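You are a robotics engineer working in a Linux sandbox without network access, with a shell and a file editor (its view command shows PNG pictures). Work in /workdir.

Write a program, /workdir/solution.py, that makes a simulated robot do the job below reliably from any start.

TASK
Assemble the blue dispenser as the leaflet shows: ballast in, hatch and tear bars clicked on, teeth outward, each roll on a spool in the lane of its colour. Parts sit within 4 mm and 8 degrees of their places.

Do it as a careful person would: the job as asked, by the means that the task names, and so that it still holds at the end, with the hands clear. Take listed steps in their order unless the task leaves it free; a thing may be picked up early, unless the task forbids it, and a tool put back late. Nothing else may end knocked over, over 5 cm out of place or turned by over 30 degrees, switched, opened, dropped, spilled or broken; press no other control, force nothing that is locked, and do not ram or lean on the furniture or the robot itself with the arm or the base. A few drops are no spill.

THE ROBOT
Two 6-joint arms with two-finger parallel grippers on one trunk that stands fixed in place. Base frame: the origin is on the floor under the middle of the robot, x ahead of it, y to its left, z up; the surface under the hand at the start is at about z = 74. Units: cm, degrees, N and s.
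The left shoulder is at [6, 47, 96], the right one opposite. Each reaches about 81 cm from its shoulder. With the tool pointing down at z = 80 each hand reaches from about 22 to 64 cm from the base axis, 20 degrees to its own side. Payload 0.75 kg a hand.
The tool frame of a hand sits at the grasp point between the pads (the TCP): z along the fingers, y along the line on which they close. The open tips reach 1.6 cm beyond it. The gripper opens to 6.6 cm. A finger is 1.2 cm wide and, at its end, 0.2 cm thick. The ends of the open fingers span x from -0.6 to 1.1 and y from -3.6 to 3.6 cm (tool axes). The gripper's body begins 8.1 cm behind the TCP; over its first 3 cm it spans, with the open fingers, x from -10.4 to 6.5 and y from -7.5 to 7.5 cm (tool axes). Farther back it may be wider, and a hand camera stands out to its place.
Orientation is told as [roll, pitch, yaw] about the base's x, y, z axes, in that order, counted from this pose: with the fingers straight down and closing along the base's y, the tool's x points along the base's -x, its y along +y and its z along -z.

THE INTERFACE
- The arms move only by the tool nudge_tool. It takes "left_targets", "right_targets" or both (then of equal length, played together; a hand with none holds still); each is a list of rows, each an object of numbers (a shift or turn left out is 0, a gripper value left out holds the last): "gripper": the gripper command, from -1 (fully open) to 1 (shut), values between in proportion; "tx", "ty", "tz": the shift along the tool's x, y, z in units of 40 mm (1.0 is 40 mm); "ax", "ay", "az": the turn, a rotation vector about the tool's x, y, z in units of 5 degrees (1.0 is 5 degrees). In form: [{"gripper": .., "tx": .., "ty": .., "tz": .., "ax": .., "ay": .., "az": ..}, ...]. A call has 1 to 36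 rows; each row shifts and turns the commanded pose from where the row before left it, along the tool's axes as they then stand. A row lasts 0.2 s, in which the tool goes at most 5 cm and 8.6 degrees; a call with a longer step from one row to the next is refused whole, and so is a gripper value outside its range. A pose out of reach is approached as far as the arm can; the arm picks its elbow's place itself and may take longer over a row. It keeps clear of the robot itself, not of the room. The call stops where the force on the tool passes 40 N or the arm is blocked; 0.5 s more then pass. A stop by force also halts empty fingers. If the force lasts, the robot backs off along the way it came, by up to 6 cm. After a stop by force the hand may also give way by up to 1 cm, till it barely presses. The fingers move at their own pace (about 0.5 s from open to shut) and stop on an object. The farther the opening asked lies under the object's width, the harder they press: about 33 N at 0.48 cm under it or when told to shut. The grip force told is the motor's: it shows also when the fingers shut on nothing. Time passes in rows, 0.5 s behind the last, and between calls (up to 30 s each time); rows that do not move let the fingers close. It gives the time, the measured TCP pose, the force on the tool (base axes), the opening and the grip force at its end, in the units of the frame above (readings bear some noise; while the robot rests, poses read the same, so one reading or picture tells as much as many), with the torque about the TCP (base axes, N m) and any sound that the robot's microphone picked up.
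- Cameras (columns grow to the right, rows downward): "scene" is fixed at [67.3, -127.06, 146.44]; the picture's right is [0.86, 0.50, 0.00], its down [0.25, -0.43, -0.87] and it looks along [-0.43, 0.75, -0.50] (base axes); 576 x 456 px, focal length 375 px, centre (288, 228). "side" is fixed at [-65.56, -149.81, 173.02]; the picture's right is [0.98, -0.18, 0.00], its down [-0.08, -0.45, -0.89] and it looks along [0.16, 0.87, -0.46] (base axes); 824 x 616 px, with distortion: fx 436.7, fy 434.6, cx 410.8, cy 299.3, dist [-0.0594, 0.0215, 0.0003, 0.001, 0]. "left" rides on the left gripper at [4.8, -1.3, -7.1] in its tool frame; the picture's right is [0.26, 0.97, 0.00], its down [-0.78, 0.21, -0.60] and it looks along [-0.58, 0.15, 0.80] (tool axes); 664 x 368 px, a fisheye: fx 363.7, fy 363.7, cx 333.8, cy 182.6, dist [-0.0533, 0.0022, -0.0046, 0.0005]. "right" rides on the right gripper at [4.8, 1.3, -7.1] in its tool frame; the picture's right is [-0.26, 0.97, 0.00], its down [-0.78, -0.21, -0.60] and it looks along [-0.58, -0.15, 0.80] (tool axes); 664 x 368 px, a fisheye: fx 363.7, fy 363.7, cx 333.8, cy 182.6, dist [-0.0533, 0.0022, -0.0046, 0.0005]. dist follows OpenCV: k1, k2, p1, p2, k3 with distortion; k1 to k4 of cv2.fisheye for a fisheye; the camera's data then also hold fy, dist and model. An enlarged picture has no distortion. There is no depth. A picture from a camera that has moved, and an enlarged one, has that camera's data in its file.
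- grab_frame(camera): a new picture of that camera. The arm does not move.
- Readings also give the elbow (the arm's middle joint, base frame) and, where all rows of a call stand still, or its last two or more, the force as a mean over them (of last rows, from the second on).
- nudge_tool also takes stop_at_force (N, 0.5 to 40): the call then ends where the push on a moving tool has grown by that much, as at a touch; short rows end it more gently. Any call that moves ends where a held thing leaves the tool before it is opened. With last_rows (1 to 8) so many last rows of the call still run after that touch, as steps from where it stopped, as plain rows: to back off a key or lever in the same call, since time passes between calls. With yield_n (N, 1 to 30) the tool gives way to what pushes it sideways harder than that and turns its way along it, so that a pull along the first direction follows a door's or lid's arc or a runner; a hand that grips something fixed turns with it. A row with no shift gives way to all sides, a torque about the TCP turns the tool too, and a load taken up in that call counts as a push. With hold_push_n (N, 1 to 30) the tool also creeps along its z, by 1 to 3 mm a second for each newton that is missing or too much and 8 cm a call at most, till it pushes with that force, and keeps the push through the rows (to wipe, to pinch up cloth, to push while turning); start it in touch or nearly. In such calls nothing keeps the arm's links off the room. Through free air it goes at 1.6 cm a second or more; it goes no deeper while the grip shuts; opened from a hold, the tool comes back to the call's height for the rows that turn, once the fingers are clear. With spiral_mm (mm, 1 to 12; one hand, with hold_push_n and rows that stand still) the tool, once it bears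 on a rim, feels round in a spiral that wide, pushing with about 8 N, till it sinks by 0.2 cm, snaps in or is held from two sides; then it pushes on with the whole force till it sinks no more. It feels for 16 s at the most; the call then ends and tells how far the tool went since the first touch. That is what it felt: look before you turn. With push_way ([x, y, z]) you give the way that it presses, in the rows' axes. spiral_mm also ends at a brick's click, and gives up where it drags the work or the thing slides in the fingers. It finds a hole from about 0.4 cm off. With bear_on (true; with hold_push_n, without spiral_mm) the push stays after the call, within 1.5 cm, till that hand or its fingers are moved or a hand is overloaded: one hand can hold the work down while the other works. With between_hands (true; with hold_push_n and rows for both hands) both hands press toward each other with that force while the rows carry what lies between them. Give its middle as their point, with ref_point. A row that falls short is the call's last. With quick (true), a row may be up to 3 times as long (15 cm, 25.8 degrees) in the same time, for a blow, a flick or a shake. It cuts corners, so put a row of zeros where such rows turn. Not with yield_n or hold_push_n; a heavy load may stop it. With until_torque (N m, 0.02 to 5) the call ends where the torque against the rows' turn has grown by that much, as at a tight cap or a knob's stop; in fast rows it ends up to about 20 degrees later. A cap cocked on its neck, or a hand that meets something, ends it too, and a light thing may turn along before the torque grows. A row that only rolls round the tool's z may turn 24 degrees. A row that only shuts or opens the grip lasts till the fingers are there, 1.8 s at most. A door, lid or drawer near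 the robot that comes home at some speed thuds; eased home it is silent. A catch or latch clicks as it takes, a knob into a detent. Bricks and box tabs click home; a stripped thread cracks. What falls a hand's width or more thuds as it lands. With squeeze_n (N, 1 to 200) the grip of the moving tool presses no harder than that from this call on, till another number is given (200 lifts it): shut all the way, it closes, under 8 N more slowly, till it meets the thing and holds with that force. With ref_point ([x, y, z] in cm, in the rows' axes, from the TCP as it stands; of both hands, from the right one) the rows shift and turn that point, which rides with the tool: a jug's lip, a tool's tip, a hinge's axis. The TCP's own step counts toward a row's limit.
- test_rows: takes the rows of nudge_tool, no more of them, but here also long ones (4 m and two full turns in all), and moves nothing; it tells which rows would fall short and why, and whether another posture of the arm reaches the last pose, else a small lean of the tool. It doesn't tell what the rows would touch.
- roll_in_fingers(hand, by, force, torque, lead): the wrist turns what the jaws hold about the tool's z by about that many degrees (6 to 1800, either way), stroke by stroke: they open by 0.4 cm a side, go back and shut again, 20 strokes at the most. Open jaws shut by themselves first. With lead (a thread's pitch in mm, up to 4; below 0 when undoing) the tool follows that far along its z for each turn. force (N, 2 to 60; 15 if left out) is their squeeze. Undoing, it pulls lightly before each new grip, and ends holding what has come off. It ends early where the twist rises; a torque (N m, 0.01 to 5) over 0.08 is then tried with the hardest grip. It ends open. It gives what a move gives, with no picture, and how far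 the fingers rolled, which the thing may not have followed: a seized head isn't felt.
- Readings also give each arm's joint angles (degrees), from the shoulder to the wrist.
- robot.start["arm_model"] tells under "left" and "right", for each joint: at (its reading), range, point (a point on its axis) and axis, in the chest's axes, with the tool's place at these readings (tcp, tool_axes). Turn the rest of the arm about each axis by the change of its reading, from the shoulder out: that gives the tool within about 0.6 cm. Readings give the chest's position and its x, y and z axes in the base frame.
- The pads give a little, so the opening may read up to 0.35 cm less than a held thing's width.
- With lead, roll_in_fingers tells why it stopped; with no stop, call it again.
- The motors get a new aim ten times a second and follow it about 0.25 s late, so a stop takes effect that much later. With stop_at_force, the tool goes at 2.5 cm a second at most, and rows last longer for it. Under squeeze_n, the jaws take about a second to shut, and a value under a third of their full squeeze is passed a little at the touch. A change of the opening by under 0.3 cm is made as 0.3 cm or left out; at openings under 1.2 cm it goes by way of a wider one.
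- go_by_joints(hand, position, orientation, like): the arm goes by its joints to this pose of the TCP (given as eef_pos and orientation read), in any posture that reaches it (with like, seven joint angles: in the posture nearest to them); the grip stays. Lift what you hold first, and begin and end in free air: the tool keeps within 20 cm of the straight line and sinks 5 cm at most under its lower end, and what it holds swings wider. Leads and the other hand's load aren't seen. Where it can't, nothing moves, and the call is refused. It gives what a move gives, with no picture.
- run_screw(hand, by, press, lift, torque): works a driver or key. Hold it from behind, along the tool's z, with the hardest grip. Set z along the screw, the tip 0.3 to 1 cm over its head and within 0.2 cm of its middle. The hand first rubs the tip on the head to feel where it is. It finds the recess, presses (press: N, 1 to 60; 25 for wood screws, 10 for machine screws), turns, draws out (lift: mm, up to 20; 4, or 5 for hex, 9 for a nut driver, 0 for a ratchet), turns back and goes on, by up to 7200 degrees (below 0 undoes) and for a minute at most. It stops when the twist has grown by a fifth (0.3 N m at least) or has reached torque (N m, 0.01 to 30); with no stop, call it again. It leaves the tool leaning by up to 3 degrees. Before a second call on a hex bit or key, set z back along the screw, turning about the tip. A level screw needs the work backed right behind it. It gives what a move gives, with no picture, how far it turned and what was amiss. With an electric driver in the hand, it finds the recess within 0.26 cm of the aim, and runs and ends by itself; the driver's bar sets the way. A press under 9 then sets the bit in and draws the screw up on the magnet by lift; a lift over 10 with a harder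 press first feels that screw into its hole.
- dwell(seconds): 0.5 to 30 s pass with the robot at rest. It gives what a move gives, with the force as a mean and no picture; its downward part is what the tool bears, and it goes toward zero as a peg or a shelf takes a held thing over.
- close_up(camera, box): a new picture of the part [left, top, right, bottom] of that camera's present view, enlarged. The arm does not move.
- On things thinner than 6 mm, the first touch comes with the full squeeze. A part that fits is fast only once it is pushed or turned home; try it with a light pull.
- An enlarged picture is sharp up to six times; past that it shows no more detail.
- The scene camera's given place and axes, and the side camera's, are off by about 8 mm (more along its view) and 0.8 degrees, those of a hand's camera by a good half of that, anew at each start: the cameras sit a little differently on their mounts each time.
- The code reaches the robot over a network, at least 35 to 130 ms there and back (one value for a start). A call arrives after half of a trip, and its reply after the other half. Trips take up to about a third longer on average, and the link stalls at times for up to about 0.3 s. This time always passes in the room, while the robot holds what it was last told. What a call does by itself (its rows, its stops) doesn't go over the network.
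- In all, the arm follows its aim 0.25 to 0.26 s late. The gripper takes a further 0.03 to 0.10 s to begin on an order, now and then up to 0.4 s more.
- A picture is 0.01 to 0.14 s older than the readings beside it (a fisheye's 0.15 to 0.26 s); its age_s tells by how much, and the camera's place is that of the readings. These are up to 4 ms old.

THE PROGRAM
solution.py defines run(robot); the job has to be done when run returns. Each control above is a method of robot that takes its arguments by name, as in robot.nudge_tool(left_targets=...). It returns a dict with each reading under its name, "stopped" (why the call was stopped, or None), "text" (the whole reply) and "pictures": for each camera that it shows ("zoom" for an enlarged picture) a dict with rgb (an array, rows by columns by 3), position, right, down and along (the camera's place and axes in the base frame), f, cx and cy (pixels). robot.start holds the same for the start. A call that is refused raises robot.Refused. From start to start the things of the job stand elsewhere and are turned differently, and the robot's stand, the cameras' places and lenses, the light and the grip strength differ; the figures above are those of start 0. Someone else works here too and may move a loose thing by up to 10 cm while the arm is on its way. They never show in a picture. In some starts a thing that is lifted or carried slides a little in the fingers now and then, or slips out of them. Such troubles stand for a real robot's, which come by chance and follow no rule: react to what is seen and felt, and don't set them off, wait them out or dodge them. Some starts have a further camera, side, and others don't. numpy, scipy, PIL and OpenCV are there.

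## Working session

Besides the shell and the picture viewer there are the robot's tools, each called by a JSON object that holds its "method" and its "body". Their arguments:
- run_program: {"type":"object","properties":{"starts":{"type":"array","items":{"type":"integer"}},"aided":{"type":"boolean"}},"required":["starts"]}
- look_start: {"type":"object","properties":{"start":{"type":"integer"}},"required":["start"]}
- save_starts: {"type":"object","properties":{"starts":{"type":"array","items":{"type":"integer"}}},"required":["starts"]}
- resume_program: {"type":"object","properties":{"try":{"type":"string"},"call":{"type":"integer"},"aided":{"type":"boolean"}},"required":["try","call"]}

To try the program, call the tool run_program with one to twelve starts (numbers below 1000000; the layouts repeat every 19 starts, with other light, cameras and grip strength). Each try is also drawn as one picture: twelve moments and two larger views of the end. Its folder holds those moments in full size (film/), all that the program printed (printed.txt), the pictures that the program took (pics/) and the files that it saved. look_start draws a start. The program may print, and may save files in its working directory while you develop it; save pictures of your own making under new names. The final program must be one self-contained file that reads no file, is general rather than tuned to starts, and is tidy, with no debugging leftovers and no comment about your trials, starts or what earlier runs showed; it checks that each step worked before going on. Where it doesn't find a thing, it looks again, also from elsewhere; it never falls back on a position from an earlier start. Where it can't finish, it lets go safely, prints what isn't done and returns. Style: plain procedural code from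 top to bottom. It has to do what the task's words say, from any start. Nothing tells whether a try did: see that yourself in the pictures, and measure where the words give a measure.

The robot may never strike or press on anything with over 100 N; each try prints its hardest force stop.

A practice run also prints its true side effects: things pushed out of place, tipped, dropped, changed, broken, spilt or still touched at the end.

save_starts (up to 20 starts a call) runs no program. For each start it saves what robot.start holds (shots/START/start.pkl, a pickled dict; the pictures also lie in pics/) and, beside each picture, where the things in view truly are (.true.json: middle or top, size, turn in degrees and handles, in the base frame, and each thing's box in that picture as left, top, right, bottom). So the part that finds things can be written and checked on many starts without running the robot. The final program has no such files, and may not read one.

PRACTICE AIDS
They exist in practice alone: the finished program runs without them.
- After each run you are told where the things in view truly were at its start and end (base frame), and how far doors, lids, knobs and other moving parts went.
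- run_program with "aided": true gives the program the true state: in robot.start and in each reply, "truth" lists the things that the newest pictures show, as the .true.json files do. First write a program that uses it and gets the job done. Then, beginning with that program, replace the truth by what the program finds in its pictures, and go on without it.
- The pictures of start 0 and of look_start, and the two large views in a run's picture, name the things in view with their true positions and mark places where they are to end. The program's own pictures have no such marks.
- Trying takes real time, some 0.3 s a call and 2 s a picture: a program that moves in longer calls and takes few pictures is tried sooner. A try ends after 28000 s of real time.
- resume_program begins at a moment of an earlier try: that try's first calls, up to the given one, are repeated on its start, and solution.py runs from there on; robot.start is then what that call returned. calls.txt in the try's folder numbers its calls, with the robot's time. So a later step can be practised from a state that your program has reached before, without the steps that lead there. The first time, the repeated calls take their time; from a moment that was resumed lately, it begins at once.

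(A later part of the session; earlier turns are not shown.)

```bash
cd /workdir && cat src/f_survey.py
```

```text
# ---------------------------------------------------------------- finding things on the table

FINE, LEVELS, FIELD = 0.2, np.arange(0, 4.6, 0.5), np.array([330, 500])
WANTED = {"roll": 3, "spool": 3, "board": 1, "hatch": 1, "ballast": 1, "bar": 3}
RESTS = {"roll": [pose((0, 0, 1.5))], "spool": [pose((0, 0, 2.2)), pose((0, 0, 2.7))], "board": [pose()],
         "hatch": [pose()], "ballast": [pose()], "bar": [pose()]}


def take_survey(body):
    """Pictures of the whole table round the body, each from the hand on its side or else from the one that is free."""
    rows = [[(x, body["T"][1, 3] + y) for x in (34, 51, 68)] for y in (32, 15, -4, -22, -40)]
    places, pictures = [place for i, row in enumerate(rows) for place in row[::(-1) ** i]], []
    for hand in HANDS[::-1]:
        for x, y in places:
            if ((y > 0) == (hand == "left") or held()) and not ARM[hand]["holds"] and go_and_see(hand, (x, y, TABLE), 40):
                pictures.append(wide_view(hand))
    return pictures


def bare_table(pictures):
    """For each cell, the share of the pictures that show the table's own warm colour there."""
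    near = norm(PLAN - known("body")[0]["T"][:2, 3], axis=2) < 32
    votes, views = np.zeros(GRID), np.zeros(GRID)
    for hand in {picture["hand"] for picture in pictures}:
        plans = [on_plan(picture, np.log(picture["rgb"] + np.float32(8)), TABLE)
                 for picture in pictures if picture["hand"] == hand]
        sample = np.vstack([colours[shown & near] for colours, shown in plans])
        usual = ARM[hand].setdefault("table", np.median(sample[sample[:, 0] - sample[:, 2] > 0.05], axis=0))
        for colours, shown in plans:
            red, green, blue = np.moveaxis(colours, 2, 0)
            least = np.where((usual[0] > np.log(235)) & (red > np.log(260)), 0.03, 0.6 * (usual[0] - usual[2]))
            votes += shown * ((red - blue > least) & (np.abs(2 * green - red - blue) < 0.35) & (red > usual[0] - 0.55))
            views += shown
    return votes / np.maximum(views, 1)


def map_clutter(bare):
    """Takes what is neither bare table nor a known thing for a heap that rises from its rim."""
    table = widened(~widened(bare < 0.3, 2), 2)
    within = np.maximum.accumulate(table, axis=0) & np.maximum.accumulate(table[:, ::-1], axis=1)[:, ::-1]
    things = covered(standing())
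    odd = ndimage.binary_opening(bare < np.select([widened(things, 1.5), widened(things, 7)], [0, 0.3], 0.65))
    behind = np.maximum.accumulate(~widened(~(odd & within), 2.5), axis=0)
    unknown = odd & (within | behind) & (PLAN[..., 0] > 33) | (PLAN[..., 0] > 88)
    heap = ndimage.distance_transform_edt(~widened(~widened(unknown, 2.5), 2.5)) * CELL
    STATE["clutter"] = TABLE + np.where(PLAN[..., 0] < 18.5, 9.5, np.minimum(2.5 * (heap > 0) + 1.5 * heap, 27))
    patches = ndimage.label(ndimage.binary_opening(bare > 0.8, iterations=2) | widened(things, 2))[0]
    top = ndimage.binary_fill_holes(patches == patches[tuple(cells(known("body")[0]["T"][:3, 3]))])
    STATE["tabletop"] |= ~widened(~top, 2.5) | footprint(np.vstack([outline(thing) for thing in standing()]))


def edge_volume(pictures, corner):
    """Edges that the pictures agree on, at each height over the table; an edge's angle is twice its normal's."""
    coarse = corner + FINE * (np.moveaxis(np.indices(FIELD // 5), 0, -1) * 5 + 2)
    edges, views = np.zeros((len(LEVELS), *FIELD), np.complex64), np.zeros((len(LEVELS), *FIELD), np.float32)
    for picture, (i, level) in itertools.product(pictures, enumerate(LEVELS)):
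        points = apply(inv(picture["camera"]), np.c_[coarse.reshape(-1, 2), np.full(coarse[..., 0].size, TABLE + level)])
        shown = ndimage.binary_erosion(in_sight(picture, points).reshape(FIELD // 5)).repeat(5, 0).repeat(5, 1)
        at = cv2.resize(project(picture, points).astype(np.float32).reshape(coarse.shape), None, fx=5, fy=5)
        image = cv2.remap(picture["smooth"], at, None, cv2.INTER_LINEAR)
        slope = np.sum(np.square(cv2.Sobel(image, cv2.CV_32F, 0, 1) + 1j * cv2.Sobel(image, cv2.CV_32F, 1, 0)), axis=2)
        edges[i] += shown * slope / (np.abs(slope) + 12)
        views[i] += shown
    return ndimage.gaussian_filter(edges / np.maximum(views, 2), (0, 0.8, 0.8))


def likely_places(kind, edges, corner, count, bonus):
    """The poses at which a kind of thing best fits the edges, each with its score."""
    model = MODELS[kind].get("from_afar", MODELS[kind])
    step = 360 if kind in ROUND else min(40 / norm(model["points"], axis=1).max(), 15)
    padded = np.pad(edges, ((0, 0), (80, 80), (80, 80)))
    in_hole = np.zeros(FIELD + 160)
    for spool in known("spool", "reel") if kind == "board" else ():
        cv2.circle(in_hole, np.round((spool["T"][:2, 3] - corner) / FINE + 80).astype(int)[::-1].tolist(), 2, 0.1, -1)
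    poses, best, which = [], np.zeros(FIELD), np.zeros(FIELD, int)
    for rest in RESTS[kind]:
        seen = thinned(model, ~hidden(model["planes"], model["points"], apply(inv(rest), (0, 0, 60))))
        seen = thinned(seen, np.random.default_rng(0).permutation(len(seen["points"]))[:120])
        for yaw in np.arange(0, 360 if kind == "bar" else 180, step):
            T = flat(0, 0, yaw, 0) @ rest
            points, ways = apply(T, seen["points"]), seen["ways"] @ T[:3, :3].T
            spots = np.round(points[:, [2, 0, 1]] / (0.5, FINE, FINE) + (0, 80, 80)).astype(int)
            spots = spots.clip(0, (len(LEVELS) - 1, 160, 160))
            normals = (-np.square(ways[:, 0] - 1j * ways[:, 1]) / len(ways)).astype(np.complex64)
            score = bonus + sum(padded[i, u:u + FIELD[0], v:v + FIELD[1]] * normal
                                for (i, u, v), normal in zip(spots, normals)).real
            for u, v in np.round(np.outer(HOLES, T[:2, 1]) / FINE + 80).astype(int):
                score += in_hole[u:u + FIELD[0], v:v + FIELD[1]]
            best, which = np.maximum(best, score), np.where(score > best, len(poses), which)
            poses.append(T)
    peaks = np.argwhere((best == ndimage.maximum_filter(best, 15)) & (best > 0.1))
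    peaks = peaks[np.argsort(-best[tuple(peaks.T)])[:count]]
    return [(best[tuple(peak)], flat(*(corner + FINE * peak), 0) @ poses[which[tuple(peak)]]) for peak in peaks]


def best_views(thing, pictures):
    """The pictures that show most of a thing, the nearest first."""
    shares = [in_sight(picture, apply(inv(picture["camera"]), outline(thing))).mean() for picture in pictures]
    ranks = [norm(picture["camera"][:3, 3] - thing["T"][:3, 3]) - 100 * share for picture, share in zip(pictures, shares)]
    return [pictures[i] for i in np.argsort(ranks)[:3] if shares[i] >= 0.5]


def colour_at(points, pictures):
    """Red and blue against green at points of the room."""
    samples = []
    for picture in pictures:
        local = apply(inv(picture["camera"]), points)
        pixels = project(picture, local)[in_sight(picture, local)].round().astype(int)
        samples.append(np.log(picture["rgb"][pixels[:, 1], pixels[:, 0]] + 8.0))
    red, green, blue = np.median(np.vstack(samples), axis=0)
    return np.array([red - green, blue - green])


def read_lane_colours(pictures):
    body = known("body")[0]
    pictures = [screened(picture, [body]) for picture in pictures]
    STATE["lane colours"] = [colour_at(apply(body["T"], [(x + along, -2.82, 3.85) for along in np.linspace(-1, 1, 9)]), pictures)
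                             for x in LANES]


def missing(kind):
    return max(0, WANTED[kind] - len(known(kind, "reel") if kind in ROUND else known(kind)))


def add(thing, pictures):
    if thing["kind"] == "roll":
        thing["colour"] = colour_at(apply(thing["T"], circle(4.75, 1.5)), best_views(thing, pictures) or pictures)
    STATE["things"].append(thing)


def recognise(pictures, bare):
    """Adds the things that the job needs and that are not known yet, as far as the pictures show them."""
    corner = np.array([18, known("body")[0]["T"][1, 3] - 54])
    edges = edge_volume(pictures, corner)
    field = tuple(np.moveaxis(cells(corner + FINE * np.moveaxis(np.indices(FIELD), 0, -1)), -1, 0))
    for kind in filter(missing, WANTED):
        others = [thing for thing in standing() if thing["kind"] != "board" and not (kind == "spool" and thing["kind"] == "roll")]
        taken = widened(covered(others), 0.5)
        blank = taken if kind in ROUND else taken | widened(~widened(bare > 0.3, 3.5), 4)
        islands = (ndimage.gaussian_filter(bare, 4) - ndimage.gaussian_filter(bare, 1)) * ~blank * (kind == "bar") / 3
        views = [screened(picture, others) for picture in pictures]
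        found = []
        for score, T in likely_places(kind, edges * ~blank[field], corner, missing(kind) + 3, islands[field]):
            thing = dict(kind=kind, T=T)
            fits = [refine(kind, T, picture, ON_TOP) for picture in best_views(thing, views)]
            if fits:
                move(thing, best_fit(fits)[1])
                own = footprint(outline(thing))
                ring = widened(own, 2) & ~widened(own, 1) & ~taken
                apart = (np.sum(bare[ring] > 0.3) + 1) / (ring.sum() + 2) - np.mean(bare[own] > 0.3)
                score += np.mean([quality for quality, _ in fits]) + (0.25 if kind in ("roll", "board") else apart / 2)
                found.append((score, len(found), thing))
        for score, _, thing in sorted(found, reverse=True):
            alone = all(norm((thing["T"] - other["T"])[:2, 3]) > 2.5 for other in known(kind))
            if alone and missing(kind) and score > (1.0 if kind == "board" else 1.15):
                add(thing, views)


def ways_to_lie(kind, place, level):
    """Poses in which a thing that has fallen may lie on a level or on something low: for each lean, every turn."""
    angles = (0, 14, 28, 90) if kind in ROUND else (0, 62, 180, 270) if kind == "bar" else (0, 90, 135, 180, 225, 270)
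    for axes in [turn("x", angle) for angle in angles] + [turn("y", 90), turn("y", -90)] * (kind == "bar"):
        corners = np.vstack(hulls(dict(kind=kind))) @ axes.T
        lying = pose(-np.r_[corners.mean(0)[:2], corners[:, 2].min() - 0.6 * (kind in ROUND)], axes)
        yield np.array([flat(*place, yaw, level) @ lying for yaw in range(0, 360, 6)])


def deck():
    """The corners of the flat part of the body between its posts and its lanes."""
    body = known("body")[0]
    return apply(body["T"], hulls(body)[0][1::2])


def lying_poses(kind, place, picture):
    """The best match and pose that a picture shows near a place, for each way in which a thing may lie."""
    fits = [refine(kind, where(roll), picture, TUMBLED)
            for roll in known("roll") if kind == "spool" and norm(where(roll)[:2, 3] - place) < 5]
    camera, eye = picture["camera"], picture["camera"][:3, 3]
    scale = picture["f"] / norm(eye - (*place, TABLE))
    shrink = int(1 + scale * np.ptp(MODELS[kind]["points"][:, 0]) / 55)
    on_deck = footprint(deck())
    for level in [TABLE] + [deck()[0, 2]] * bool(widened(on_deck, 7)[tuple(cells(place))]):
        for way in ways_to_lie(kind, place, level):
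            spread = TUMBLED if kind in ROUND else UNSETTLED if tipped(way[0]) or level > TABLE else ON_TOP
            found = search(MODELS[kind], picture, inv(camera) @ way, 7 * scale, shrink)
            for T in unlike(found, found, 1, 20)[:2 if kind in ROUND else 4]:
                T = camera @ T
                T[:3, 3] = eye + (T[:3, 3] - eye) * (way[0, 2, 3] - eye[2]) / (T[2, 3] - eye[2])
                if on_deck[tuple(cells(T[:3, 3]))] == (level > TABLE):
                    fits.append(refine(kind, T, picture, spread))
    return [(quality, T) for quality, T in fits if quality >= SURE
            and all(gap(T, where(twin))[0] > (3.5 if kind in ROUND else 2) for twin in known(kind, "reel"))]


def inspect(kind, place):
    """Looks closely from two sides for a thing that may lie any way up near a place, and adds it if it is there."""
    pictures, found, point = [], [], np.r_[place, TABLE + 1]
    for slant in (0, 35):
        try:
            picture = look_at(point, 10, slant)
        except Trouble:
            return
        picture = screened(picture, [thing for thing in STATE["things"] if thing["kind"] != "board"])
        found += [(evidence(kind, fitted, picture), fitted[1]) for fitted in lying_poses(kind, point[:2], picture)]
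        if not found:
            return
        point = best_fit(found)[1][:3, 3]
        pictures.append(picture)
    checks = [[refine(kind, T, picture, UNSETTLED / 2) for picture in pictures] for _, T in found]
    totals = np.array([sum(evidence(kind, fitted, picture) for fitted, picture in zip(fits, pictures)) for fits in checks])
    best = np.argmax(totals * [1.3 if tipped(T) < 5 else 1 for _, T in found])
    if totals[best] > 25 and min(quality for quality, _ in checks[best]) > SURE + 0.1:
        T = found[best][1]
        T = T @ pose(axes=turn("x", 180 * (kind in ROUND and T[2, 2] < 0)))
        rests = [flat(*T[:2, 3], heading(T[:3, 0])) @ rest for rest in RESTS[kind]]
        rest = min(rests, key=lambda rest: gap(rest, T)[0])
        fallen = gap(rest, T)[0] > 0.4 or tipped(T) > 5
        add(dict(kind=kind, T=T if fallen else rest, fallen=fallen, tumbled=True), pictures)


def odd_places(bare):
    """Places on the table where something lies that is not known, beginning where a thing was last lost."""
    unexplained = STATE["tabletop"] & (bare < 0.6) & ~widened(covered(standing()), 1.5)
    amount = ndimage.gaussian_filter(unexplained.astype(float), 2 / CELL)
    lost = STATE.get("lost at", known("body")[0]["T"][:2, 3])
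    places = sorted(PLAN[(amount == ndimage.maximum_filter(amount, 17)) & (amount > 0.03)], key=lambda place: norm(place - lost))
    return [lost] + places[:6] + [deck().mean(0)[:2]]


def holes():
    return [board["T"] @ pose((0, y, 2.7)) for board in known("board") for y in HOLES]


def in_hole(spool):
    return not (spool.get("hand") or spool.get("fallen")) and spool["T"][2, 3] > TABLE + 2.5


def still_there(thing, pictures):
    fits = [refine(thing["kind"], thing["T"], among_others(picture, thing), ON_TOP) for picture in best_views(thing, pictures)]
    if fits and best_fit(fits)[0] >= SURE and thing["kind"] == "board":
        move(thing, best_fit(fits)[1])
    return not fits or best_fit(fits)[0] >= SURE


def take_stock():
    """Looks over the table, once more if the body has been moved, and brings the list of things and the map up to date."""
    body = known("body")[0]
    for _ in range(3):
        pictures, T = take_survey(body), find_body()
        if T is None or np.all(np.array(gap(T, body["T"])) < (1, 4)):
            break
        move(body, T)
    if "lane colours" not in STATE:
        read_lane_colours(pictures)
    for thing in standing(body):
        if "seat" not in thing and not still_there(thing, pictures):
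            forget(thing)
    bare, sure = bare_table(pictures), list(STATE["things"])
    recognise(pictures, bare)
    map_clutter(bare)
    for thing in standing(*sure):
        if "lost at" in STATE and thing["kind"] != "board":
            STATE["things"] = [other for other in STATE["things"] if other is not thing]
            inspect(thing["kind"], thing["T"][:2, 3])
    for place, kind in itertools.product(odd_places(bare), WANTED):
        if missing(kind) and kind != "board":
            inspect(kind, place)
    for spool in known("spool"):
        if not spool.get("fallen"):
            spool["T"][2, 3] = TABLE + (2.7 if any(norm((hole - spool["T"])[:2, 3]) < 2 for hole in holes()) else 2.2)
    map_clutter(bare)
```

```bash
cd /workdir && cat src/g_plan.py
```

```text
# ---------------------------------------------------------------- choosing grasps

LAST_RESORT = 150
TILTS = (0, 14, -14, 26, -26, 36, -36, 44, -44, 50, -50)
# Where the fingertips go, the axis along which they close, the width there, the opening to come with, a cost.
PINCHES = {"ballast": [((0, 0, 1.4), 1, 1.15, 2.4, 0), ((0, 0, 1.35), 0, 4.95, OPEN, 5)],
           "hatch": [((0, 0, 0.92), 1, 1.15, 3.0, 0), ((0, 0, 0.92), 0, 4.25, 6.0, 5)],
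           "bar": [((0, 0, 0.3), 0, 3.35, 5.0, 0), ((0, -0.3, 0.35), 1, 2.0, 3.8, 20)],
           "spool": [((0, 0, 0.5), 1, 1.6, 3.2, 0)],
           "roll": [((0, 4.615, 0.4), 1, 1.5, 3.4, 0)], "reel": [((0, 4.355, 0.42), 1, 1.9, 3.4, 0)]}
FINGERTIPS = ((0, 0, 0), 1, 0, 0, 0)
ROUGH_PINCHES = {"ballast": [((x, 0, 0.6), *across, 0) for x in (-3.7, 3.7) for across in ((1, 2.75, 4.6), (2, 1.15, 2.8))]
                 + [((0, 0, 1.65), 1, 1.15, 3.0, 0), ((0, 0, 1.65), 0, 4.95, OPEN, 0)],
                 "hatch": [((x, 0, 0.55), 1, 3.7, 5.4, 0) for x in (-4.2, 4.2)]
                 + [((x, 0, 0.37), 2, 0.7, 2.2, 0) for x in (-3.8, 3.8)]
                 + [((0, 0, 1.25), 1, 1.15, 3.0, 0), ((0, 0, 1.25), 0, 4.25, 6.0, 0)],
                 "bar": [((0, 0, 0.55), 0, 3.35, 4.5, 0), ((0, -0.25, 0.6), 1, 2.0, 3.4, 0), ((0, 0, 0.55), 2, 1.1, 2.6, 0)],
                 "spool": [((0, 0, 0.85), 1, 1.6, 3.2, 0), ((0, 2.9, 0), 2, 3.0, 5.0, 0)],
                 "roll": [((0, 4.615, 0.7), 1, 1.5, 3.4, 0), ((0, 4.3, 0), 2, 3.0, 5.0, 0)],
                 "reel": [((0, 4.355, 0.75), 1, 2.0, 3.4, 0), ((0, 3.3, 0), 2, 3.0, 5.4, 0)]}


def grasp(pinch, tip, axes, cost, out, rough=False):
    """A way to hold a thing, in the thing's frame: G is the tool's pose, out the way by which it comes and goes."""
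    return dict(zip(("point", "axis", "width", "opening"), pinch), G=pose(tip - axes @ TIP, axes), cost=pinch[4] + cost,
                out=np.array(out), rough=rough)


def backed(hold, distance):
    return pose(distance * hold["out"]) @ hold["G"]


def grasps_from_above(kind):
    """Grasps for a thing that stands upright; each may lean about the line on which the fingers close."""
    result = []
    for pinch, tilt, flip in itertools.product(PINCHES[kind], TILTS, (0, 180)):
        axes = turn("z", 90 * (pinch[1] == 0) + flip) @ DOWN @ turn("y", tilt)
        tip = pinch[0] + np.r_[0.55 * (kind in ("roll", "reel")) * axes[:2, 2], 0.5 * abs(axes[2, 0])]
        hard_to_measure = kind == "bar" and 0 < tilt < 45
        result.append(grasp(pinch, tip, axes, (tilt / 25) ** 2 + 2 * hard_to_measure, (0, 0, 1)))
    return result


def pokes():
    """Ways to bring the shut fingertips down on the origin."""
    leans = [turn("z", yaw) @ DOWN @ turn("y", tilt) for yaw in range(0, 360, 20) for tilt in TILTS]
    return [grasp(FINGERTIPS, np.sign(axes[2, 0]) * axes[:, 0] / 2, axes, 10 * axes[2, 0] ** 2, (0, 0, 1)) for axes in leans]


def grasps_across_faces():
    """Grasps over both faces of a roll and the rim of its spool."""
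    pinch = ((0, 3.15, 0), 2, 3.0, OPEN, 0)
    leans = [(turn("z", skew) @ turn("x", 90) @ turn("z", flip), (skew / 10) ** 2)
             for skew in (0, 12, -12, 24, -24) for flip in (0, 180)]
    return [dict(grasp(pinch, pinch[0], axes, cost, -axes[:, 2]), height=10.7) for axes, cost in leans]


def rough_grasps(thing):
    """Grasps, some of them askew, that only serve to fetch a thing that has fallen over or lies in a tight place."""
    lying, result = thing["T"][:3, :3], []
    samples = STATE["random"].uniform((-1, -1, -52, -0.4), (1, 1, 52, 0.7), (1200, 4))
    for pinch, (skew, slant, tilt, depth), flip in itertools.product(ROUGH_PINCHES[thing["kind"]], samples, (0, 180)):
        line, skew, slant = lying[:, pinch[1]], skew * (16 if pinch[1] == 0 else 32), 24 * slant * abs(slant)
        rise = np.degrees(np.arcsin(line[2].clip(-1, 1))) + slant
        overlap = 0.55 + depth + np.radians(0.3 * abs(tilt) - 0.5 * pinch[2] * abs(slant))
        if abs(rise) < 50 and overlap > 0.35:
            level = lying.T @ turn("z", heading(line) - 90 + skew) @ turn("x", rise)
            axes = level @ turn("z", flip) @ DOWN @ turn("y", tilt)
            cost = (tilt / 25) ** 2 + (skew / 12) ** 2 + (slant / 6) ** 2 + ((1.1 - overlap) / 0.25) ** 2
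            result.append(grasp(pinch, pinch[0] - depth * level[:, 2], axes, cost, level[:, 2], True))
    return result


def alike(kind, T):
    """The poses in which a thing looks the same as at T."""
    angles = range(0, 360, 10) if kind in ROUND else (0,) if kind == "bar" else (0, 180)
    return np.array([T @ flat(0, 0, angle, 0) for angle in angles])


def distances(thing, points):
    """How near each point comes to a thing's solids; below zero inside."""
    local = apply(inv(thing["T"]), points)
    corners = np.vstack(hulls(thing))
    near = np.all((local > corners.min(0) - 2) & (local < corners.max(0) + 2), axis=1)
    result = np.full(len(points), 2.0)
    if near.any():
        solids = MODELS[thing["kind"]]["planes"]
        result[near] = np.min([(local[near] @ own[:, :3].T + own[:, 3]).max(1) for own in solids], axis=0)
    return result


def crowding(T, opening, things, ground):
    """How tight the room is round a hand at T; infinite where it would touch something."""
    own = hand_points(opening)
    points, margin = apply(T, own), 0.07 * (TIP[2] - own[:, 2])
    if headroom(points - np.outer(margin, (0, 0, 1)), ground) < 0.2:
        return np.inf
    room = min([1.0] + [(distances(thing, points) - margin).min() for thing in things])
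    return np.inf if room < 0.08 else 0.3 / room - 0.3


def effort(hand, poses, height=4.5):
    """The strain of coming down to these poses from a height."""
    return np.maximum(strain(hand, poses), strain(hand, lifted(poses, height)))


def options_for(holds, poses, things, extra=None, hands=HANDS):
    """For each hand and grasp that works at one of a thing's poses: (cost, hand, grasp, the index of the pose)."""
    ground, result = heights(0.5, ()), []
    for hand, hold in itertools.product(hands, holds):
        opening = hold["opening"] if extra is None else min(OPEN, hold["width"] + extra)
        costs, best = effort(hand, poses @ hold["G"], hold.get("height", 4.5)) + hold["cost"] / 2, (np.inf,)
        for i in np.argsort(costs):
            if costs[i] >= best[0]:
                break
            cost = costs[i] + crowding(poses[i] @ hold["G"], opening, things, ground)
            best = (cost, hand, hold, i) if cost < best[0] else best
        result += [best] * (len(best) > 1)
    return sorted(result, key=lambda option: option[0])


def free_spots(thing):
    """Poses in which a thing can be put down on the table, by place and turn, and how tight each is; infinite if it is taken."""
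    room = ndimage.distance_transform_edt(widened(STATE["tabletop"], 2) & (heights(0.5, standing(thing)) <= TABLE)) * CELL
    sampled = np.all(cells(PLAN) % np.where(room < 5, 2, 4)[..., None] == 0, axis=2)
    places = PLAN[sampled & STATE["tabletop"] & (room > 1.5) & (PLAN[..., 0] < 76)]
    turns = np.array([flat(0, 0, yaw) @ RESTS[thing["kind"]][0] for yaw in range(0, 360, 15)])
    spots = pose(np.c_[places, np.zeros(len(places))])[:, None] @ turns
    corners = np.array(hulls(thing)[0])
    rim = np.vstack([(corners + np.roll(corners, shift, axis=0)) / 2 for shift in (0, 4)] + [corners / 2])
    points = np.moveaxis(spots[..., :2, :3] @ rim.T + spots[..., :2, 3:], -2, -1)
    spare = room[tuple(np.moveaxis(cells(points), -1, 0))].min(-1)
    return spots[spare.any(1)], np.where(spare > 0, 6 / (spare + 0.1), np.inf)[spare.any(1)]


def stopover(thing, picks, places):
    """Where to put a thing down between one of the picks and one of the grasps that can place it."""
    spots, tight = free_spots(thing)
    things, ground, drop = standing(thing), heights(0.5, ()), 0.8 if thing.get("hand") else 0.2
    first, second = (np.array([cost + (tight + hold["cost"]) / 2 + effort(hand, spots @ hold["G"])
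                               for cost, hand, hold, _ in options]) for options in (picks, places))
    then = np.broadcast_to(second.min(0).argmin(1)[:, None] if thing["kind"] in ROUND else np.arange(tight.shape[1]), tight.shape)
    totals = first.min(0) + np.take_along_axis(second.min(0), then, 1) + 0.03 * norm(spots[..., :2, 3] - (32, 0), axis=-1)

    def roomiest(options, costs, T):
        shortlist = [(costs[k] - costs.min(), options[k]) for k in np.argsort(costs)[:8] if costs[k] < np.inf]
        return cheapest((cost + crowding(T @ option[2]["G"], option[2]["opening"], things, ground), option)
                        for cost, option in shortlist)[:2]

    best = (np.inf, None, None)
    for i, j in zip(*np.unravel_index(np.argsort(totals, axis=None)[:600], totals.shape)):
        if totals[i, j] >= best[0]:
            break
        cost, pick = roomiest(picks, first[:, i, j], lifted(spots[i, j], drop))
        if totals[i, j] + cost < best[0]:
            cost += totals[i, j] + roomiest(places, second[:, i, then[i, j]], spots[i, then[i, j]])[0]
            best = (cost, pick, spots[i, j]) if cost < best[0] else best
    return best


def held_grasp(thing):
    """The grasp in which a thing is held, as last measured."""
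    return dict(thing["hold"], G=inv(thing["in_hand"]), cost=0)


def either_way_up(T):
    return np.vstack([alike("roll", T), alike("roll", T @ pose(axes=turn("y", 180)))])


def partners(kind, given, offers):
    """Which of the offered (cost, grasp) leave room for a hand that holds on: (cost, turn of the thing, grasp)."""
    leaving = cKDTree(np.vstack([apply(backed(given, back), hand_points(opening))
                                 for back, opening in ((0, given["width"]), (0, given["opening"]), (2, given["opening"]))]))
    result = []
    for cost, hold in offers:
        own = hand_points(hold["opening"])
        for spin in either_way_up(np.eye(4)) if kind in ROUND else alike(kind, np.eye(4)):
            room = min((leaving.query(apply(spin @ backed(hold, back), own), distance_upper_bound=6)[0] + 0.15 * own[:, 2]).min()
                       for back in (0, 3, 6))
            if room > (1.0 if kind == "bar" else 1.4):
                result.append((cost + hold["cost"] / 2 + 2 / room, spin, hold))
    return result


def meeting(thing, pick, offers):
    """Where the other hand can take a thing over, in one of the offered (cost, grasp). Returns a cost and
    the thing's pose there, the turn of the thing to which the grasp applies, and the grasp."""
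    _, giver, given, _ = pick
    options, ground, reel = partners(thing["kind"], given, offers), heights(2.0), thing["kind"] == "reel"
    if not options:
        return np.inf, None
    angles = STATE["random"].uniform((-180, 90 * reel, -180), (180, 180 - 90 * reel, 180), (30000, 3))
    poses = pose(STATE["random"].uniform((26, -20, 82), (52, 20, 104), (30000, 3)),
                 Rotation.from_euler("ZYZ", angles, degrees=True).as_matrix())

    def awkward(hand, hold, at):
        cost = np.maximum(*(strain(hand, at @ backed(hold, back)) for back in (0, 6)))
        return cost + (reel and hold["axis"] == 2) * (np.arccos(at[..., 2, 1].clip(-1, 1)) / 0.6) ** 2

    def in_free_air(hand, T, points):
        return headroom(arm_points(hand, joints_for(hand, T), points), ground) > 3

    laden, empty = hand_points(OPEN, dict(thing, in_hand=inv(given["G"]))), hand_points(OPEN)
    giving = awkward(giver, given, poses) + (poses[:, 2, 3] - 82) / 6 + (poses[:, 1, 3] / 12) ** 2 + 7 * overhang(poses)
    best = [i for i in np.argsort(giving)[:1200] if giving[i] < np.inf and in_free_air(giver, poses[i] @ given["G"], laden)]
    totals = np.array([cost + giving[best] + awkward(OTHER[giver], hold, poses[best] @ spin) for cost, spin, hold in options])
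    for i, j in zip(*np.unravel_index(np.argsort(totals, axis=None)[:1000], totals.shape)) if best else ():
        T, (_, spin, hold) = poses[best[j]], options[i]
        if totals[i, j] < np.inf and in_free_air(OTHER[giver], T @ spin @ hold["G"], empty):
            return totals[i, j], (T, spin, hold)
    return np.inf, None


def cheapest(ways):
    return min(ways, key=lambda way: way[0], default=(np.inf, None, None, None))


def varied(picks):
    """Those of the picks, the best first, that differ in their hand, pinch or lean."""
    return unlike(picks, [pose(SHOULDER[hand]) @ hold["G"] for _, hand, hold, _ in picks], 2, 30)


def detours(thing, picks, holds, places, stuck):
    """Ways from the picks to a grasp that can place the thing, by way of the table or of the other hand.
    For a thing that is stuck, or as a last resort, any spot will do where it can be taken properly."""
    ways, proper = [], [(45 if stuck else LAST_RESORT, hand, hold, None) for hand in HANDS for hold in holds[:18]]
    for targets in (places, proper) if picks and thing["kind"] != "reel" else ():
        cost, pick, spot = stopover(thing, picks[:20] + varied(picks[20:])[:20], targets)
        ways.append((cost + 8, pick, "put down", spot))
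    for count, pick in enumerate(varied(picks)[:70]):
        if count >= 12 and cheapest(ways)[0] < 50:
            break
        direct = [(place[0], place[2]) for place in places if place[1] != pick[1]]
        for toll, offers in ((10, direct[:12]), (26 + places[0][0], [(0, hold) for hold in holds if hold["cost"] % 5 < 2.2])):
            toll += pick[0] + (0 if thing["kind"] in ("roll", "reel") else 20)
            if toll + 3 < cheapest(ways)[0]:
                cost, detail = meeting(thing, pick, offers)
                ways.append((toll + cost, pick, "pass", detail))
    return ways


def plan(thing, goals, extra):
    """A cost, the pick to begin with, and what to do once the thing is held: ("place", the index of a goal),
    ("put down", a spot on the table) or ("pass", a meeting with the other hand)."""
    kind, upright, things = thing["kind"], grasps_from_above(thing["kind"]), standing(thing)
    holds = grasps_across_faces() if kind == "reel" else upright
    places = options_for(holds, goals, things, extra)
    if not places:
        raise Trouble("no hand reaches the place of the %s" % kind)
    if thing.get("hand"):
        hold = held_grasp(thing)
        picks = [(0, thing["hand"], hold, None)]
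        usable = [] if hold["rough"] or (kind == "reel" and hold["axis"] != 2) else [hold]
        ways = [(place[0] - 8, picks[0], "place", place[3])
                for place in options_for(usable, goals, things, extra, [thing["hand"]])]
    else:
        poses = alike(kind, thing["T"])
        picks = options_for(upright, poses, things) if thing["T"][2, 2] > 0.85 else []
        ways = [(pick[0] + place[0], pick, "place", place[3]) for pick in picks for place in places
                if pick[1] == place[1] and pick[2] is place[2]]
    stuck = all(pick[2]["rough"] for pick in picks)
    if cheapest(ways)[0] > 14:
        ways += detours(thing, picks, holds, places, stuck)
    if cheapest(ways)[0] > 60 and not thing.get("hand"):
        ways += detours(thing, options_for(rough_grasps(thing), poses, things + [thing]), holds, places, stuck)
    return cheapest(ways)
```

```bash
cd /workdir && cat src/h_handle.py
```

```text
# ---------------------------------------------------------------- taking, passing and putting down

def seize(thing, hand, hold, T, distance):
    """Comes in from that distance and shuts the fingers on a thing seen at T."""
    way = -T[:3, :3] @ hold["out"]
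    slide(hand, T @ backed(hold, distance))
    settle(hand, T @ backed(hold, distance), 0.11, way=way)
    slide(hand, T @ backed(hold, 0.6))
    for _ in range(2):
        if (apply(T @ hold["G"], TIP) - apply(tool(hand), TIP)) @ way > 0.15:
            slide(hand, T @ hold["G"])
    width = grip(hand, 0, squeeze_n=200)
    if abs(width - hold["width"]) > 0.5:
        grip(hand, hold["opening"])
        slide(hand, T @ backed(hold, distance + 2))
        if not thing.get("hand"):
            forget(thing)
        raise Trouble("the fingers missed the %s" % thing["kind"])
    thing.update(hand=hand, hold=hold, in_hand=inv(tool(hand)) @ T, width=min(width, hold["width"]), fallen=False)
    ARM[hand]["holds"], ARM[OTHER[hand]]["holds"] = thing, None


def take(thing, pick):
    """Picks a thing up, unless a last look shows it to lie otherwise than the pick assumed."""
    _, hand, hold, index = pick
    thing["T"] = expected = alike(thing["kind"], thing["T"])[index]
    park(OTHER[hand])
    travel(hand, expected @ backed(hold, 3.2), hold["opening"])
    T = see_standing(thing, close_view(hand, outline(thing)))
    if np.all(np.array(gap(expected, T)) < (0.8, 8)):
        seize(thing, hand, hold, T, 2)
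        slide(hand, lifted(T @ hold["G"], 4))
        see_held(thing)


def let_go(thing, extra):
    """Opens the fingers by so much and lifts them clear; returns the hand."""
    hand = thing["hand"]
    thing["T"], thing["hand"], ARM[hand]["holds"] = where(thing), None, None
    for _ in range(3):
        if grip(hand, min(OPEN, thing["hold"]["width"] + extra)) > thing["width"] + extra / 2:
            break
    slide(hand, lifted(tool(hand), 4))
    return hand


def put_down(thing, spot):
    hand = thing["hand"]
    park(OTHER[hand])
    travel(hand, lifted(spot @ inv(thing["in_hand"]), 3))
    see_held(thing)
    slide(hand, lifted(spot @ inv(thing["in_hand"]), 0.8))
    press(hand, 3, 10)
    if where(thing)[2, 3] > spot[2, 3] + 1.0:
        raise Trouble("something is in the way of the %s" % thing["kind"])
    press(hand, 1, 6)
    let_go(thing, 1.6)
    thing.update(T=slid(spot, thing["T"]), fallen=thing["kind"] == "spool")     # a spool may lean over on its stub


def pass_over(thing, T, spin, hold):
    """The other hand takes the thing over in the air, at T."""
    giver, taker, given = thing["hand"], OTHER[thing["hand"]], thing["hold"]
    park(taker)
    travel(giver, T @ inv(thing["in_hand"]))
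    see_held(thing)
    travel(taker, where(thing) @ spin @ backed(hold, 5), hold["opening"])
    picture = close_view(taker, outline(thing))
    picture["screens"].append((inv(tool(giver)) @ picture["camera"], finger_planes(ARM[giver]["opening"])))
    quality, T = best_fit(refine(held_shape(thing), where(thing), picture, np.repeat((size, 4 * size), 3)) for size in (0.4, 0.7))
    if quality < SURE - 0.1:
        raise Trouble("the %s hand cannot make out the %s" % (taker, thing["kind"]))
    away = pose(6 * where(thing)[:3, :3] @ given["out"])
    seize(thing, taker, hold, T @ spin, 3)
    grip(giver, given["opening"])
    slide(giver, away @ tool(giver))
    see_held(thing)
    park(giver)


def bring(thing, goals, extra):
    """Gets a thing into a grasp that can set it in one of the goals; returns the index of that goal."""
    for other in held():
        if other is not thing:
            set_aside(other)
    for _ in range(12):
        cost, pick, action, detail = plan(thing, goals, extra)
        hindrance = in_the_way(thing, goals, extra, cost) if cost > LAST_RESORT and not thing.get("hand") else None
        if hindrance:
            move_away(hindrance, thing)
        elif cost == np.inf:
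            break
        elif not thing.get("hand"):
            take(thing, pick)
        elif action == "put down":
            put_down(thing, detail)
        elif action == "pass":
            pass_over(thing, *detail)
        else:
            return detail
    if thing.get("hand"):
        set_aside(thing)
    raise Trouble("the %s could not be brought to its place" % thing["kind"])


def move_away(thing, other):
    """Puts a thing down on a free part of the table, well away from where it is and from another."""
    spots, tight = free_spots(thing)
    usable = (tight < np.inf) & (norm((spots - other["T"])[..., :2, 3], axis=-1) > 20) \
        & (norm((spots - where(thing))[..., :2, 3], axis=-1) > 10)
    costs = 5 * tight + norm(spots[..., :2, 3] - (42, where(thing)[1, 3]), axis=-1)
    spots = spots[usable][np.argsort(costs[usable])[:200]]
    put_down(thing, spots[bring(thing, spots, 1.6)])


def in_the_way(thing, goals, extra, cost):
    """A loose part without which a thing could be brought to its goals at much less cost, or None."""
    everything = STATE["things"]
    for other in sorted(standing(thing), key=lambda other: gap(other["T"], thing["T"])[0]):
        if other["kind"] in PINCHES and "seat" not in other:
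            STATE["things"] = standing(other)
            eased = plan(thing, goals, extra)[0]
            STATE["things"] = everything
            if eased < cost - 50:
                return other
    return None


def set_aside(thing):
    """Lowers a held thing on to a free part of the table, however it lies in the fingers, and lets go."""
    hand, lean = thing["hand"], thing["in_hand"][:3, :3].T if thing["in_hand"][2, 2] < -0.6 else DOWN
    room = ndimage.distance_transform_edt(STATE["tabletop"] & (heights(0) <= TABLE))[::2, ::2] * CELL
    places = np.c_[PLAN[::2, ::2][room > 2], np.full(np.sum(room > 2), TABLE + 2)]
    turns = np.array([pose(axes=turn("z", yaw) @ lean) for yaw in range(0, 360, 30)])
    poses = pose(places)[:, None] @ turns @ pose(-thing["in_hand"][:3, 3])
    costs = effort(hand, poses, 12) - 3 * room[room > 2].clip(0, 10)[:, None]
    park(OTHER[hand])
    travel(hand, lifted(poses[np.unravel_index(costs.argmin(), costs.shape)], 12))
    for force, rows in ((3, 30), (3, 20), (1, 6)):
        press(hand, force, rows)
    let_go(thing, 2.0)
    forget(thing)


# ---------------------------------------------------------------- setting a held thing into its seat

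WIGGLES = (0.35, 0.55)


def miss(thing, seat):
    """How far a thing is beside and above a seat, and how far it is turned from it."""
    T = where(thing)
    angle = np.degrees(np.arccos(min(1, abs(T[:3, 2] @ seat[:3, 2])))) if thing["kind"] in ROUND else gap(T, seat)[1]
    return norm((T - seat)[:2, 3]), (T - seat)[2, 3], angle


def seat_view(hand, thing, place):
    return close_view(hand, np.vstack([outline(thing), place[:3, 3] + box(-4, 4, -4, 4, -1, 1)]))


def see_seat(thing, base, seat):
    """Measures a held thing and the base that it goes on in one picture; returns the seat's pose in the room."""
    picture = seat_view(thing["hand"], thing, base["T"] @ seat)
    see_held(thing, picture)
    return see_standing(base, picture) @ seat


def hover(thing, place, height):
    hand, P = thing["hand"], place @ inv(thing["in_hand"])
    slide(hand, lifted(P, height + 0.5))
    slide(hand, lifted(P, height))
    settle(hand, lifted(P, height), point=thing["in_hand"][:3, 3])


def surround(base, seat):
    """Points along the edges of a base round a seat, in the room."""
    edges = MODELS[base["kind"]]["points"]
    edges = edges[(norm(edges[:, :2] - seat[:2, 3], axis=1) < (6 if base["kind"] == "body" else 3.55)) & (edges[:, 2] > 1)]
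    return np.vstack([apply(base["T"], edges[::1 + len(edges) // 50]) + shift for shift in circle(0.8, 0, 4)])


def shares_in_view(thing, poses, points):
    """For each pose of the tool, the share of these points that its camera would see past the held thing."""
    arm = ARM[thing["hand"]]
    lens = dict(arm["lens"], screens=[(arm["mount"], finger_planes(thing["width"])),
                                      (inv(thing["in_hand"]) @ arm["mount"], MODELS[thing["kind"]]["planes"])])
    return in_sight(lens, apply(inv(poses @ arm["mount"]), points).reshape(-1, 3)).reshape(len(poses), -1).mean(1)


def peek(thing, base, seat, height):
    """Looks past a held thing at a seat that it is going to hide, and comes over it; returns its pose in the room."""
    hand, points = thing["hand"], surround(base, seat)
    offers = np.array([(*shift, lean) for radius in range(0, 13, 2) for up in (0, 2, 5) for lean in (0, 20, -20, 40, -40)
                       for shift in circle(radius, up, min(12, 1 + 3 * radius))])
    over = lifted(base["T"] @ seat @ inv(thing["in_hand"]), height + 2)
    poses = np.array([pose(offer[:3]) @ over @ pose(axes=turn("y", offer[3])) for offer in offers])
    own, ground = hand_points(thing["width"], thing), heights(1.5)
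    too_low = [headroom(apply(T, own), ground) < 1 for T in poses]
    costs = norm(offers / (50, 50, 50, 120), axis=1) + strain(hand, poses) / 80 + too_low
    gains = shares_in_view(thing, poses, points).clip(0, 0.85) * (1 - 0.4 * overhang(poses @ thing["in_hand"]))
    park(OTHER[hand])
    travel(hand, poses[np.argmax(gains - costs)])
    place = see_standing(base, close_view(hand, np.vstack([points, (base["T"] @ seat)[:3, 3] + box(-5, 5, -5, 5, -2, 1)]))) @ seat
    travel(hand, lifted(place @ inv(thing["in_hand"]), height + 2))
    see_held(thing)
    return place


def line_up(thing, base, seat, height):
    """Holds a thing that high over its seat on a base, as seen from the hand; returns the seat's pose in the room."""
    hand, over = thing["hand"], lifted(base["T"] @ seat @ inv(thing["in_hand"]), height)
    if shares_in_view(thing, np.array([over, lifted(over, 2)]), surround(base, seat)).min() < 0.06:
        place = peek(thing, base, seat, height)
        hover(thing, place, height)
        return place
    park(OTHER[hand])
    travel(hand, lifted(over, 2))
    place = see_seat(thing, base, seat)
    for attempt in range(4):
        hover(thing, place, height)
        place = see_seat(thing, base, seat)
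        beside, above, angle = miss(thing, place)
        if abs(above - height) < 0.4 and max(beside / 0.05, angle / 0.8) < 1.5 + attempt / 2:
            break
    return place


def dip(thing, place, height, wiggles=WIGGLES):
    """Goes on straight down until a thing is that high over its place, wiggling it where it is caught on a rim."""
    slide(thing["hand"], lifted(tool(thing["hand"]), height - miss(thing, place)[1]), step=0.25)
    for radius in wiggles:
        if miss(thing, place)[1] > height + 0.35:
            wiggle(thing["hand"], radius)
    return miss(thing, place)[1]


def sink(thing, place, mouth, depth, forces, wiggles=WIGGLES):
    """Lowers a thing into a mouth that high over its place, then with growing force until it is no more than
    depth above the place; tells whether it is."""
    for force in forces:
        dip(thing, place, min(mouth, miss(thing, place)[1] - 0.6), wiggles)
        press(thing["hand"], force, 8 + int(3 * max(0, miss(thing, place)[1])))
        if miss(thing, place)[1] < depth:
            press(thing["hand"], 1, 8)
            return True
    return False


def snap_in(hand):
    """Presses harder and harder on what is under the fingers until it is heard to snap in."""
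    press(hand, 4, 6)
    for force in (20, 27, 32):
        if not STATE["snapped"]:
            bear_down(hand, force)
    bear_down(hand, 6)


def click(thing, place):
    """Sets a held thing on its place, aiming against the hand's drift if it lands beside it, and presses it on;
    tells whether it got there."""
    STATE["snapped"], aim = False, place
    for _ in range(3):
        dip(thing, aim, -0.05, WIGGLES[:1])
        if max(miss(thing, place)[:2]) < 0.44:
            snap_in(thing["hand"])
            if not STATE["snapped"]:
                see_held(thing)
            return STATE["snapped"] or np.all(np.abs(miss(thing, place)) < (0.35, 0.38, 12))
        aim = pose((place - where(thing))[:3, 3].clip(-0.25, 0.25) * (0.5, 0.5, 0)) @ aim
        hover(thing, aim, 0.9)
    return False


def poke(point):
    """Brings the shut fingertips of one hand down on a point; returns the hand."""
    options = options_for(pokes(), pose([point + (0, 0, 0.3)]), standing())
    if not options:
        raise Trouble("no finger reaches a thing that has to be pushed")
    _, hand, hold, _ = options[0]
    park(OTHER[hand])
    travel(hand, pose(point) @ backed(hold, 2.5), 0)
    slide(hand, pose(point) @ backed(hold, 1))
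    settle(hand, pose(point) @ backed(hold, 1), 0.15)
    slide(hand, pose(point) @ hold["G"], step=0.25)
    return hand


def misfit(thing, place, picture):
    """How badly a picture agrees with a thing at its place, in shares of what is allowed; infinite if it shows no such thing.
    The distance from the camera is the least sure, and counts half."""
    quality, T = best_fit(refine(thing["kind"], guess, among_others(picture, thing), UNSETTLED) for guess in (place, thing["T"]))
    if quality < SURE - 0.1:
        return np.inf
    thing["T"], shift, ray = T, (T - place)[:3, 3], (place - picture["camera"])[:3, 3]
    return max(norm(shift - ray * (shift @ ray) / (2 * ray @ ray)) / 0.35, miss(thing, place)[2] / 5, (1 - quality) / 0.38)


def confirm(hand, thing, seat):
    """Looks whether a thing that was let go sits in its seat in the body, in doubt once more from elsewhere."""
    body = known("body")[0]
    picture = seat_view(hand, thing, body["T"] @ seat)
    quality, T = refine("body", body["T"], among_others(picture, body), ON_TOP)
    if quality >= SURE and misfit(thing, T @ seat, picture) < 1:
        return move(body, T)
    picture = look_at(thing["T"][:3, 3], 11, 25)
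    share = misfit(thing, see_standing(body, picture) @ seat, picture)
    if share == np.inf:
        forget(thing)
    if share > 1.15:
        thing["fallen"] = True
        raise Trouble("the %s does not sit right" % thing["kind"])
```

```bash
cd /workdir && cat src/i_job.py
```

```text
# ---------------------------------------------------------------- the job

WELL, LID = pose((0, -5.36, 1.05)), pose((0, -5.36, 3.34))
POSTS = [pose((x, -9.525, 6.99)) for x in LANES]
AXLES = [pose((x, 3.77, 6.92), turn("y", 90)) for x in LANES]


def loose(*kinds):
    """The things of these kinds that are not built in: first one that is held or lies on the body, then the nearest."""
    things = [thing for thing in known(*kinds) if "seat" not in thing]
    if not things:
        raise Trouble("no %s is in sight" % kinds[0])
    return sorted(things, key=lambda thing: (not thing.get("hand"), thing["T"][2, 3] < TABLE + 3, thing["T"][0, 3]))


def empty(seat):
    return all(gap(seat, thing["seat"])[0] > 0.1 for thing in STATE["things"] if "seat" in thing)


def press_home(thing):
    """Presses with the fingertips on a part that lies on its seat but has not snapped in; returns the hand."""
    hand = poke(apply(thing["T"], (0, 0, BULK[thing["kind"]][0][3])))
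    snap_in(hand)
    slide(hand, lifted(tool(hand), 4))
    grip(hand, OPEN)
    if not STATE["snapped"]:
        thing["fallen"] = True
        raise Trouble("the %s does not snap in" % thing["kind"])
    return hand


def install(thing, seats, height, extra, go_in, lift=0.0):
    """Brings a part over one of its seats in the body, sets it in by go_in, lets go and checks it."""
    body = known("body")[0]
    for _ in range(3):
        seat = seats[bring(thing, lifted(body["T"] @ seats, lift), extra)]
        if go_in(thing, line_up(thing, body, seat, height)):
            confirm(let_go(thing, extra), thing, seat)
            if go_in is click and not STATE["snapped"]:
                confirm(press_home(thing), thing, seat)
            thing.update(seat=seat, T=body["T"] @ seat)
            return
        slide(thing["hand"], lifted(tool(thing["hand"]), height + 2 - miss(thing, body["T"] @ seat)[1]))
        see_held(thing)
    raise Trouble("the %s does not go in" % thing["kind"])


def enter_well(ballast, place):
    return sink(ballast, place, 2.0, 0.35, (4, 6, 9))


def fit_ballast(seat):
    install(loose("ballast")[0], alike("ballast", seat), 3.4, 0.38, enter_well, 1.25)


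def fit_hatch(seat):
    install(loose("hatch")[0], alike("hatch", seat), 0.9, 1.0, click)


def fit_bar(_):
    install(loose("bar")[0], np.array([post for post in POSTS if empty(post)]), 1.0, 1.0, click)


def room_for_roll(T, *without):
    """How far a roll that is lowered to T keeps from everything but the board and these things."""
    points = T[:3, 3] + np.vstack([circle(radius, z) for radius in (3.6, 4.5, 5.4) for z in (-1, 0.5, 2.5, 4.5)])
    return min(distances(other, points).min() for other in standing(*without) if other["kind"] != "board")


def ready_spools(roll):
    return [spool for spool in known("spool") if in_hole(spool) and room_for_roll(spool["T"], spool, roll) > 0.2]


def stand_spool(spool):
    """Moves a spool into a hole of the board, where a roll can be slipped over it, or aside if none is free."""
    board = loose("board")[0]
    rooms = [room_for_roll(hole, spool) for hole in holes()]
    free = [hole for hole, room in zip(holes(), rooms) if room > max(0.2, max(rooms) / 2)]
    if not free:
        return move_away(spool, board)
    seats = inv(board["T"]) @ np.vstack([alike("spool", hole) for hole in free])
    see_standing(board, look_at(free[0][:3, 3], 10), [(0, along, 0) for along in (-2, -1, 1, 2)])
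    for radius in (0.2, 0.35):
        seat = seats[bring(spool, board["T"] @ seats, 1.4)]
        place = peek(spool, board, seat, 1.3)
        for spot in pose([(0, 0, 0)] + circle(radius, 0, 6)) @ place:
            hover(spool, spot, 1.2)
            if sink(spool, spot, 0.7, 0.35, (3,)):
                hand = let_go(spool, 1.4)
                spool["T"] = board["T"] @ seat
                see_standing(spool, close_view(hand, outline(spool)))
                return
    raise Trouble("the spool does not go into the board")


def push_home(roll, spool, picture):
    """Looks whether a roll has slid all the way down its spool, and pushes on its high side until it has;
    the two then count as one reel."""
    for _ in range(4):
        fits = [refine("roll", lifted(spool["T"], height), picture, UNSETTLED) for height in (0, 0.7, 1.4, 2.1, 2.8)]
        quality, T = best_fit(fits + [refine("roll", lifted(spool["T"], 1.8), picture, TUMBLED)])
        if quality < SURE:
            break
        roll.update(T=T, fallen=True)
        rim, flush = apply(T, circle(4.25, 1.5)), see_standing(spool, picture)[2, 3] + 1.5
        if rim[:, 2].max() < flush + 0.35:
            forget(spool)
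            roll.update(kind="reel", T=spool["T"], fallen=False)
            return
        if rim[:, 2].max() > flush + 2.3:
            break
        hand = poke(rim[rim[:, 2].argmax()])
        for height in (0.3, 4.5):
            slide(hand, lifted(tool(hand), flush + height - apply(tool(hand), hand_points(0))[:, 2].min()), step=0.3)
        grip(hand, OPEN)
        picture = look_at(roll["T"][:3, 3])
    raise Trouble("the roll does not slide down its spool")


def over_spool(roll, place):
    """Lowers a roll, held gently so that it is round, until the inner finger nears the spool;
    tells whether it went on straight."""
    hand, pinch = roll["hand"], pose(roll["hold"]["point"])
    grip(hand, 0, squeeze_n=10)
    hover(roll, place, 3.6)
    depth = 2.0 - apply(inv(roll["in_hand"]), hand_points(roll["width"]))[:, 2].min()
    if dip(roll, place, 2.35) > 3.3 or dip(roll, place, depth) > 2.4:
        return False
    picture = among_others(close_view(hand, outline(roll)), roll)
    guesses = [where(roll) @ pinch @ pose(axes=turn("x", angle)) @ inv(pinch) for angle in (0, -6, -12)]
    return tipped(best_fit(refine("roll", T, picture, UNSETTLED, T @ pinch) for T in guesses)[1]) < 6


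def slip_on(roll):
    """Puts a roll on a spool that stands in the board."""
    spools, seats = ready_spools(roll), alike("roll", np.eye(4))
    if not spools:
        if known("spool"):
            move_away(roll, loose("board")[0])
        raise Trouble("no spool stands ready in the board")
    for _ in range(3):
        index = bring(roll, np.vstack([lifted(spool["T"] @ seats, 2.2) for spool in spools]), 1.6)
        spool = spools[index // len(seats)]
        place = peek(roll, spool, seats[index % len(seats)], 3.5)
        if over_spool(roll, place):
            return push_home(roll, spool, close_view(let_go(roll, 1.2), outline(roll)))
        grip(roll["hand"], 0, squeeze_n=200)
        slide(roll["hand"], lifted(tool(roll["hand"]), 5.5 - miss(roll, place)[1]))
        see_held(roll)
    raise Trouble("the roll does not go over the spool")


def enter_lane(reel, place):
    """The roll goes between the walls first, trying to either side if it lands on one;
    then the spool, which is square in the fingers, finds its notches."""
    for aside in (0, 0.25, -0.25, 0.5, -0.5):
        spot = place @ pose((0, 0, aside))
        if aside:
            hover(reel, spot, 8.0)
        if sink(reel, spot, 6.8, 5.3, (2, 3), ()):
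            if miss(reel, spot)[1] > 2.2:
                reel["in_hand"] = squared(reel)
                hover(reel, spot, 3.0)
            return miss(reel, spot)[1] < 0.4 or sink(reel, spot, 2.2, 0.7, (4, 4, 5, 6))
    return False


def fit_roll(seat):
    lane = LANES.index(seat[0, 3])
    roll = min(loose("roll", "reel"), key=lambda thing: norm(thing["colour"] - STATE["lane colours"][lane]))
    if norm(roll["colour"] - STATE["lane colours"], axis=1).argmin() != lane:
        raise Trouble("no roll of this lane's colour is in sight")
    for spool in sorted(known("spool"), key=lambda spool: (not spool.get("hand"), gap(where(spool), where(roll))[0])):
        apart = np.inf if roll.get("hand") else norm((where(spool) - roll["T"])[:2, 3])
        if roll["kind"] == "reel":
            break
        if in_hole(spool) and apart < 0.6 and tipped(roll["T"]) < 7:
            push_home(roll, spool, look_at(roll["T"][:3, 3]))
        elif (apart < 8 and not in_hole(spool)) or not ready_spools(roll):
            stand_spool(spool)
    if roll["kind"] == "roll":
        slip_on(roll)
    install(roll, either_way_up(seat), 8.2, 1.0, enter_lane)


STEPS = [("the ballast", fit_ballast, WELL), ("the hatch", fit_hatch, LID)] + [("a tear bar", fit_bar, post) for post in POSTS] \
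    + [("the roll of lane %d" % (lane + 1), fit_roll, axle) for lane, axle in enumerate(AXLES)]


def steps_left():
    return [step for step in STEPS if empty(step[2])]


def recover():
    """Puts down what is held, but for a reel that would come apart, and looks at the whole table again."""
    for thing in held():
        if thing["kind"] != "reel":
            set_aside(thing)
    take_stock()


def attempt(step, seat):
    """Does a step, looking at everything again after each mishap."""
    for tries in range(6):
        try:
            if tries:
                recover()
            return step(seat)
        except Trouble as trouble:
            print("Looking again, as %s." % trouble)
    raise Trouble("a step failed again and again")


def run(robot):
    wake_up(robot)
    try:
        learn_arms()
        take_stock()
        while steps_left():
            attempt(*steps_left()[0][1:])
    except Exception as trouble:
        print("Stopped, as %s. Not done: %s." % (trouble, ", ".join(step[0] for step in steps_left())))
    for hand in HANDS:
        try:
            if ARM[hand]["holds"]:
                set_aside(ARM[hand]["holds"])
            park(hand)
        except (Trouble, robot.Refused) as trouble:
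            print("The %s hand could not be taken away, as %s." % (hand, trouble))
```

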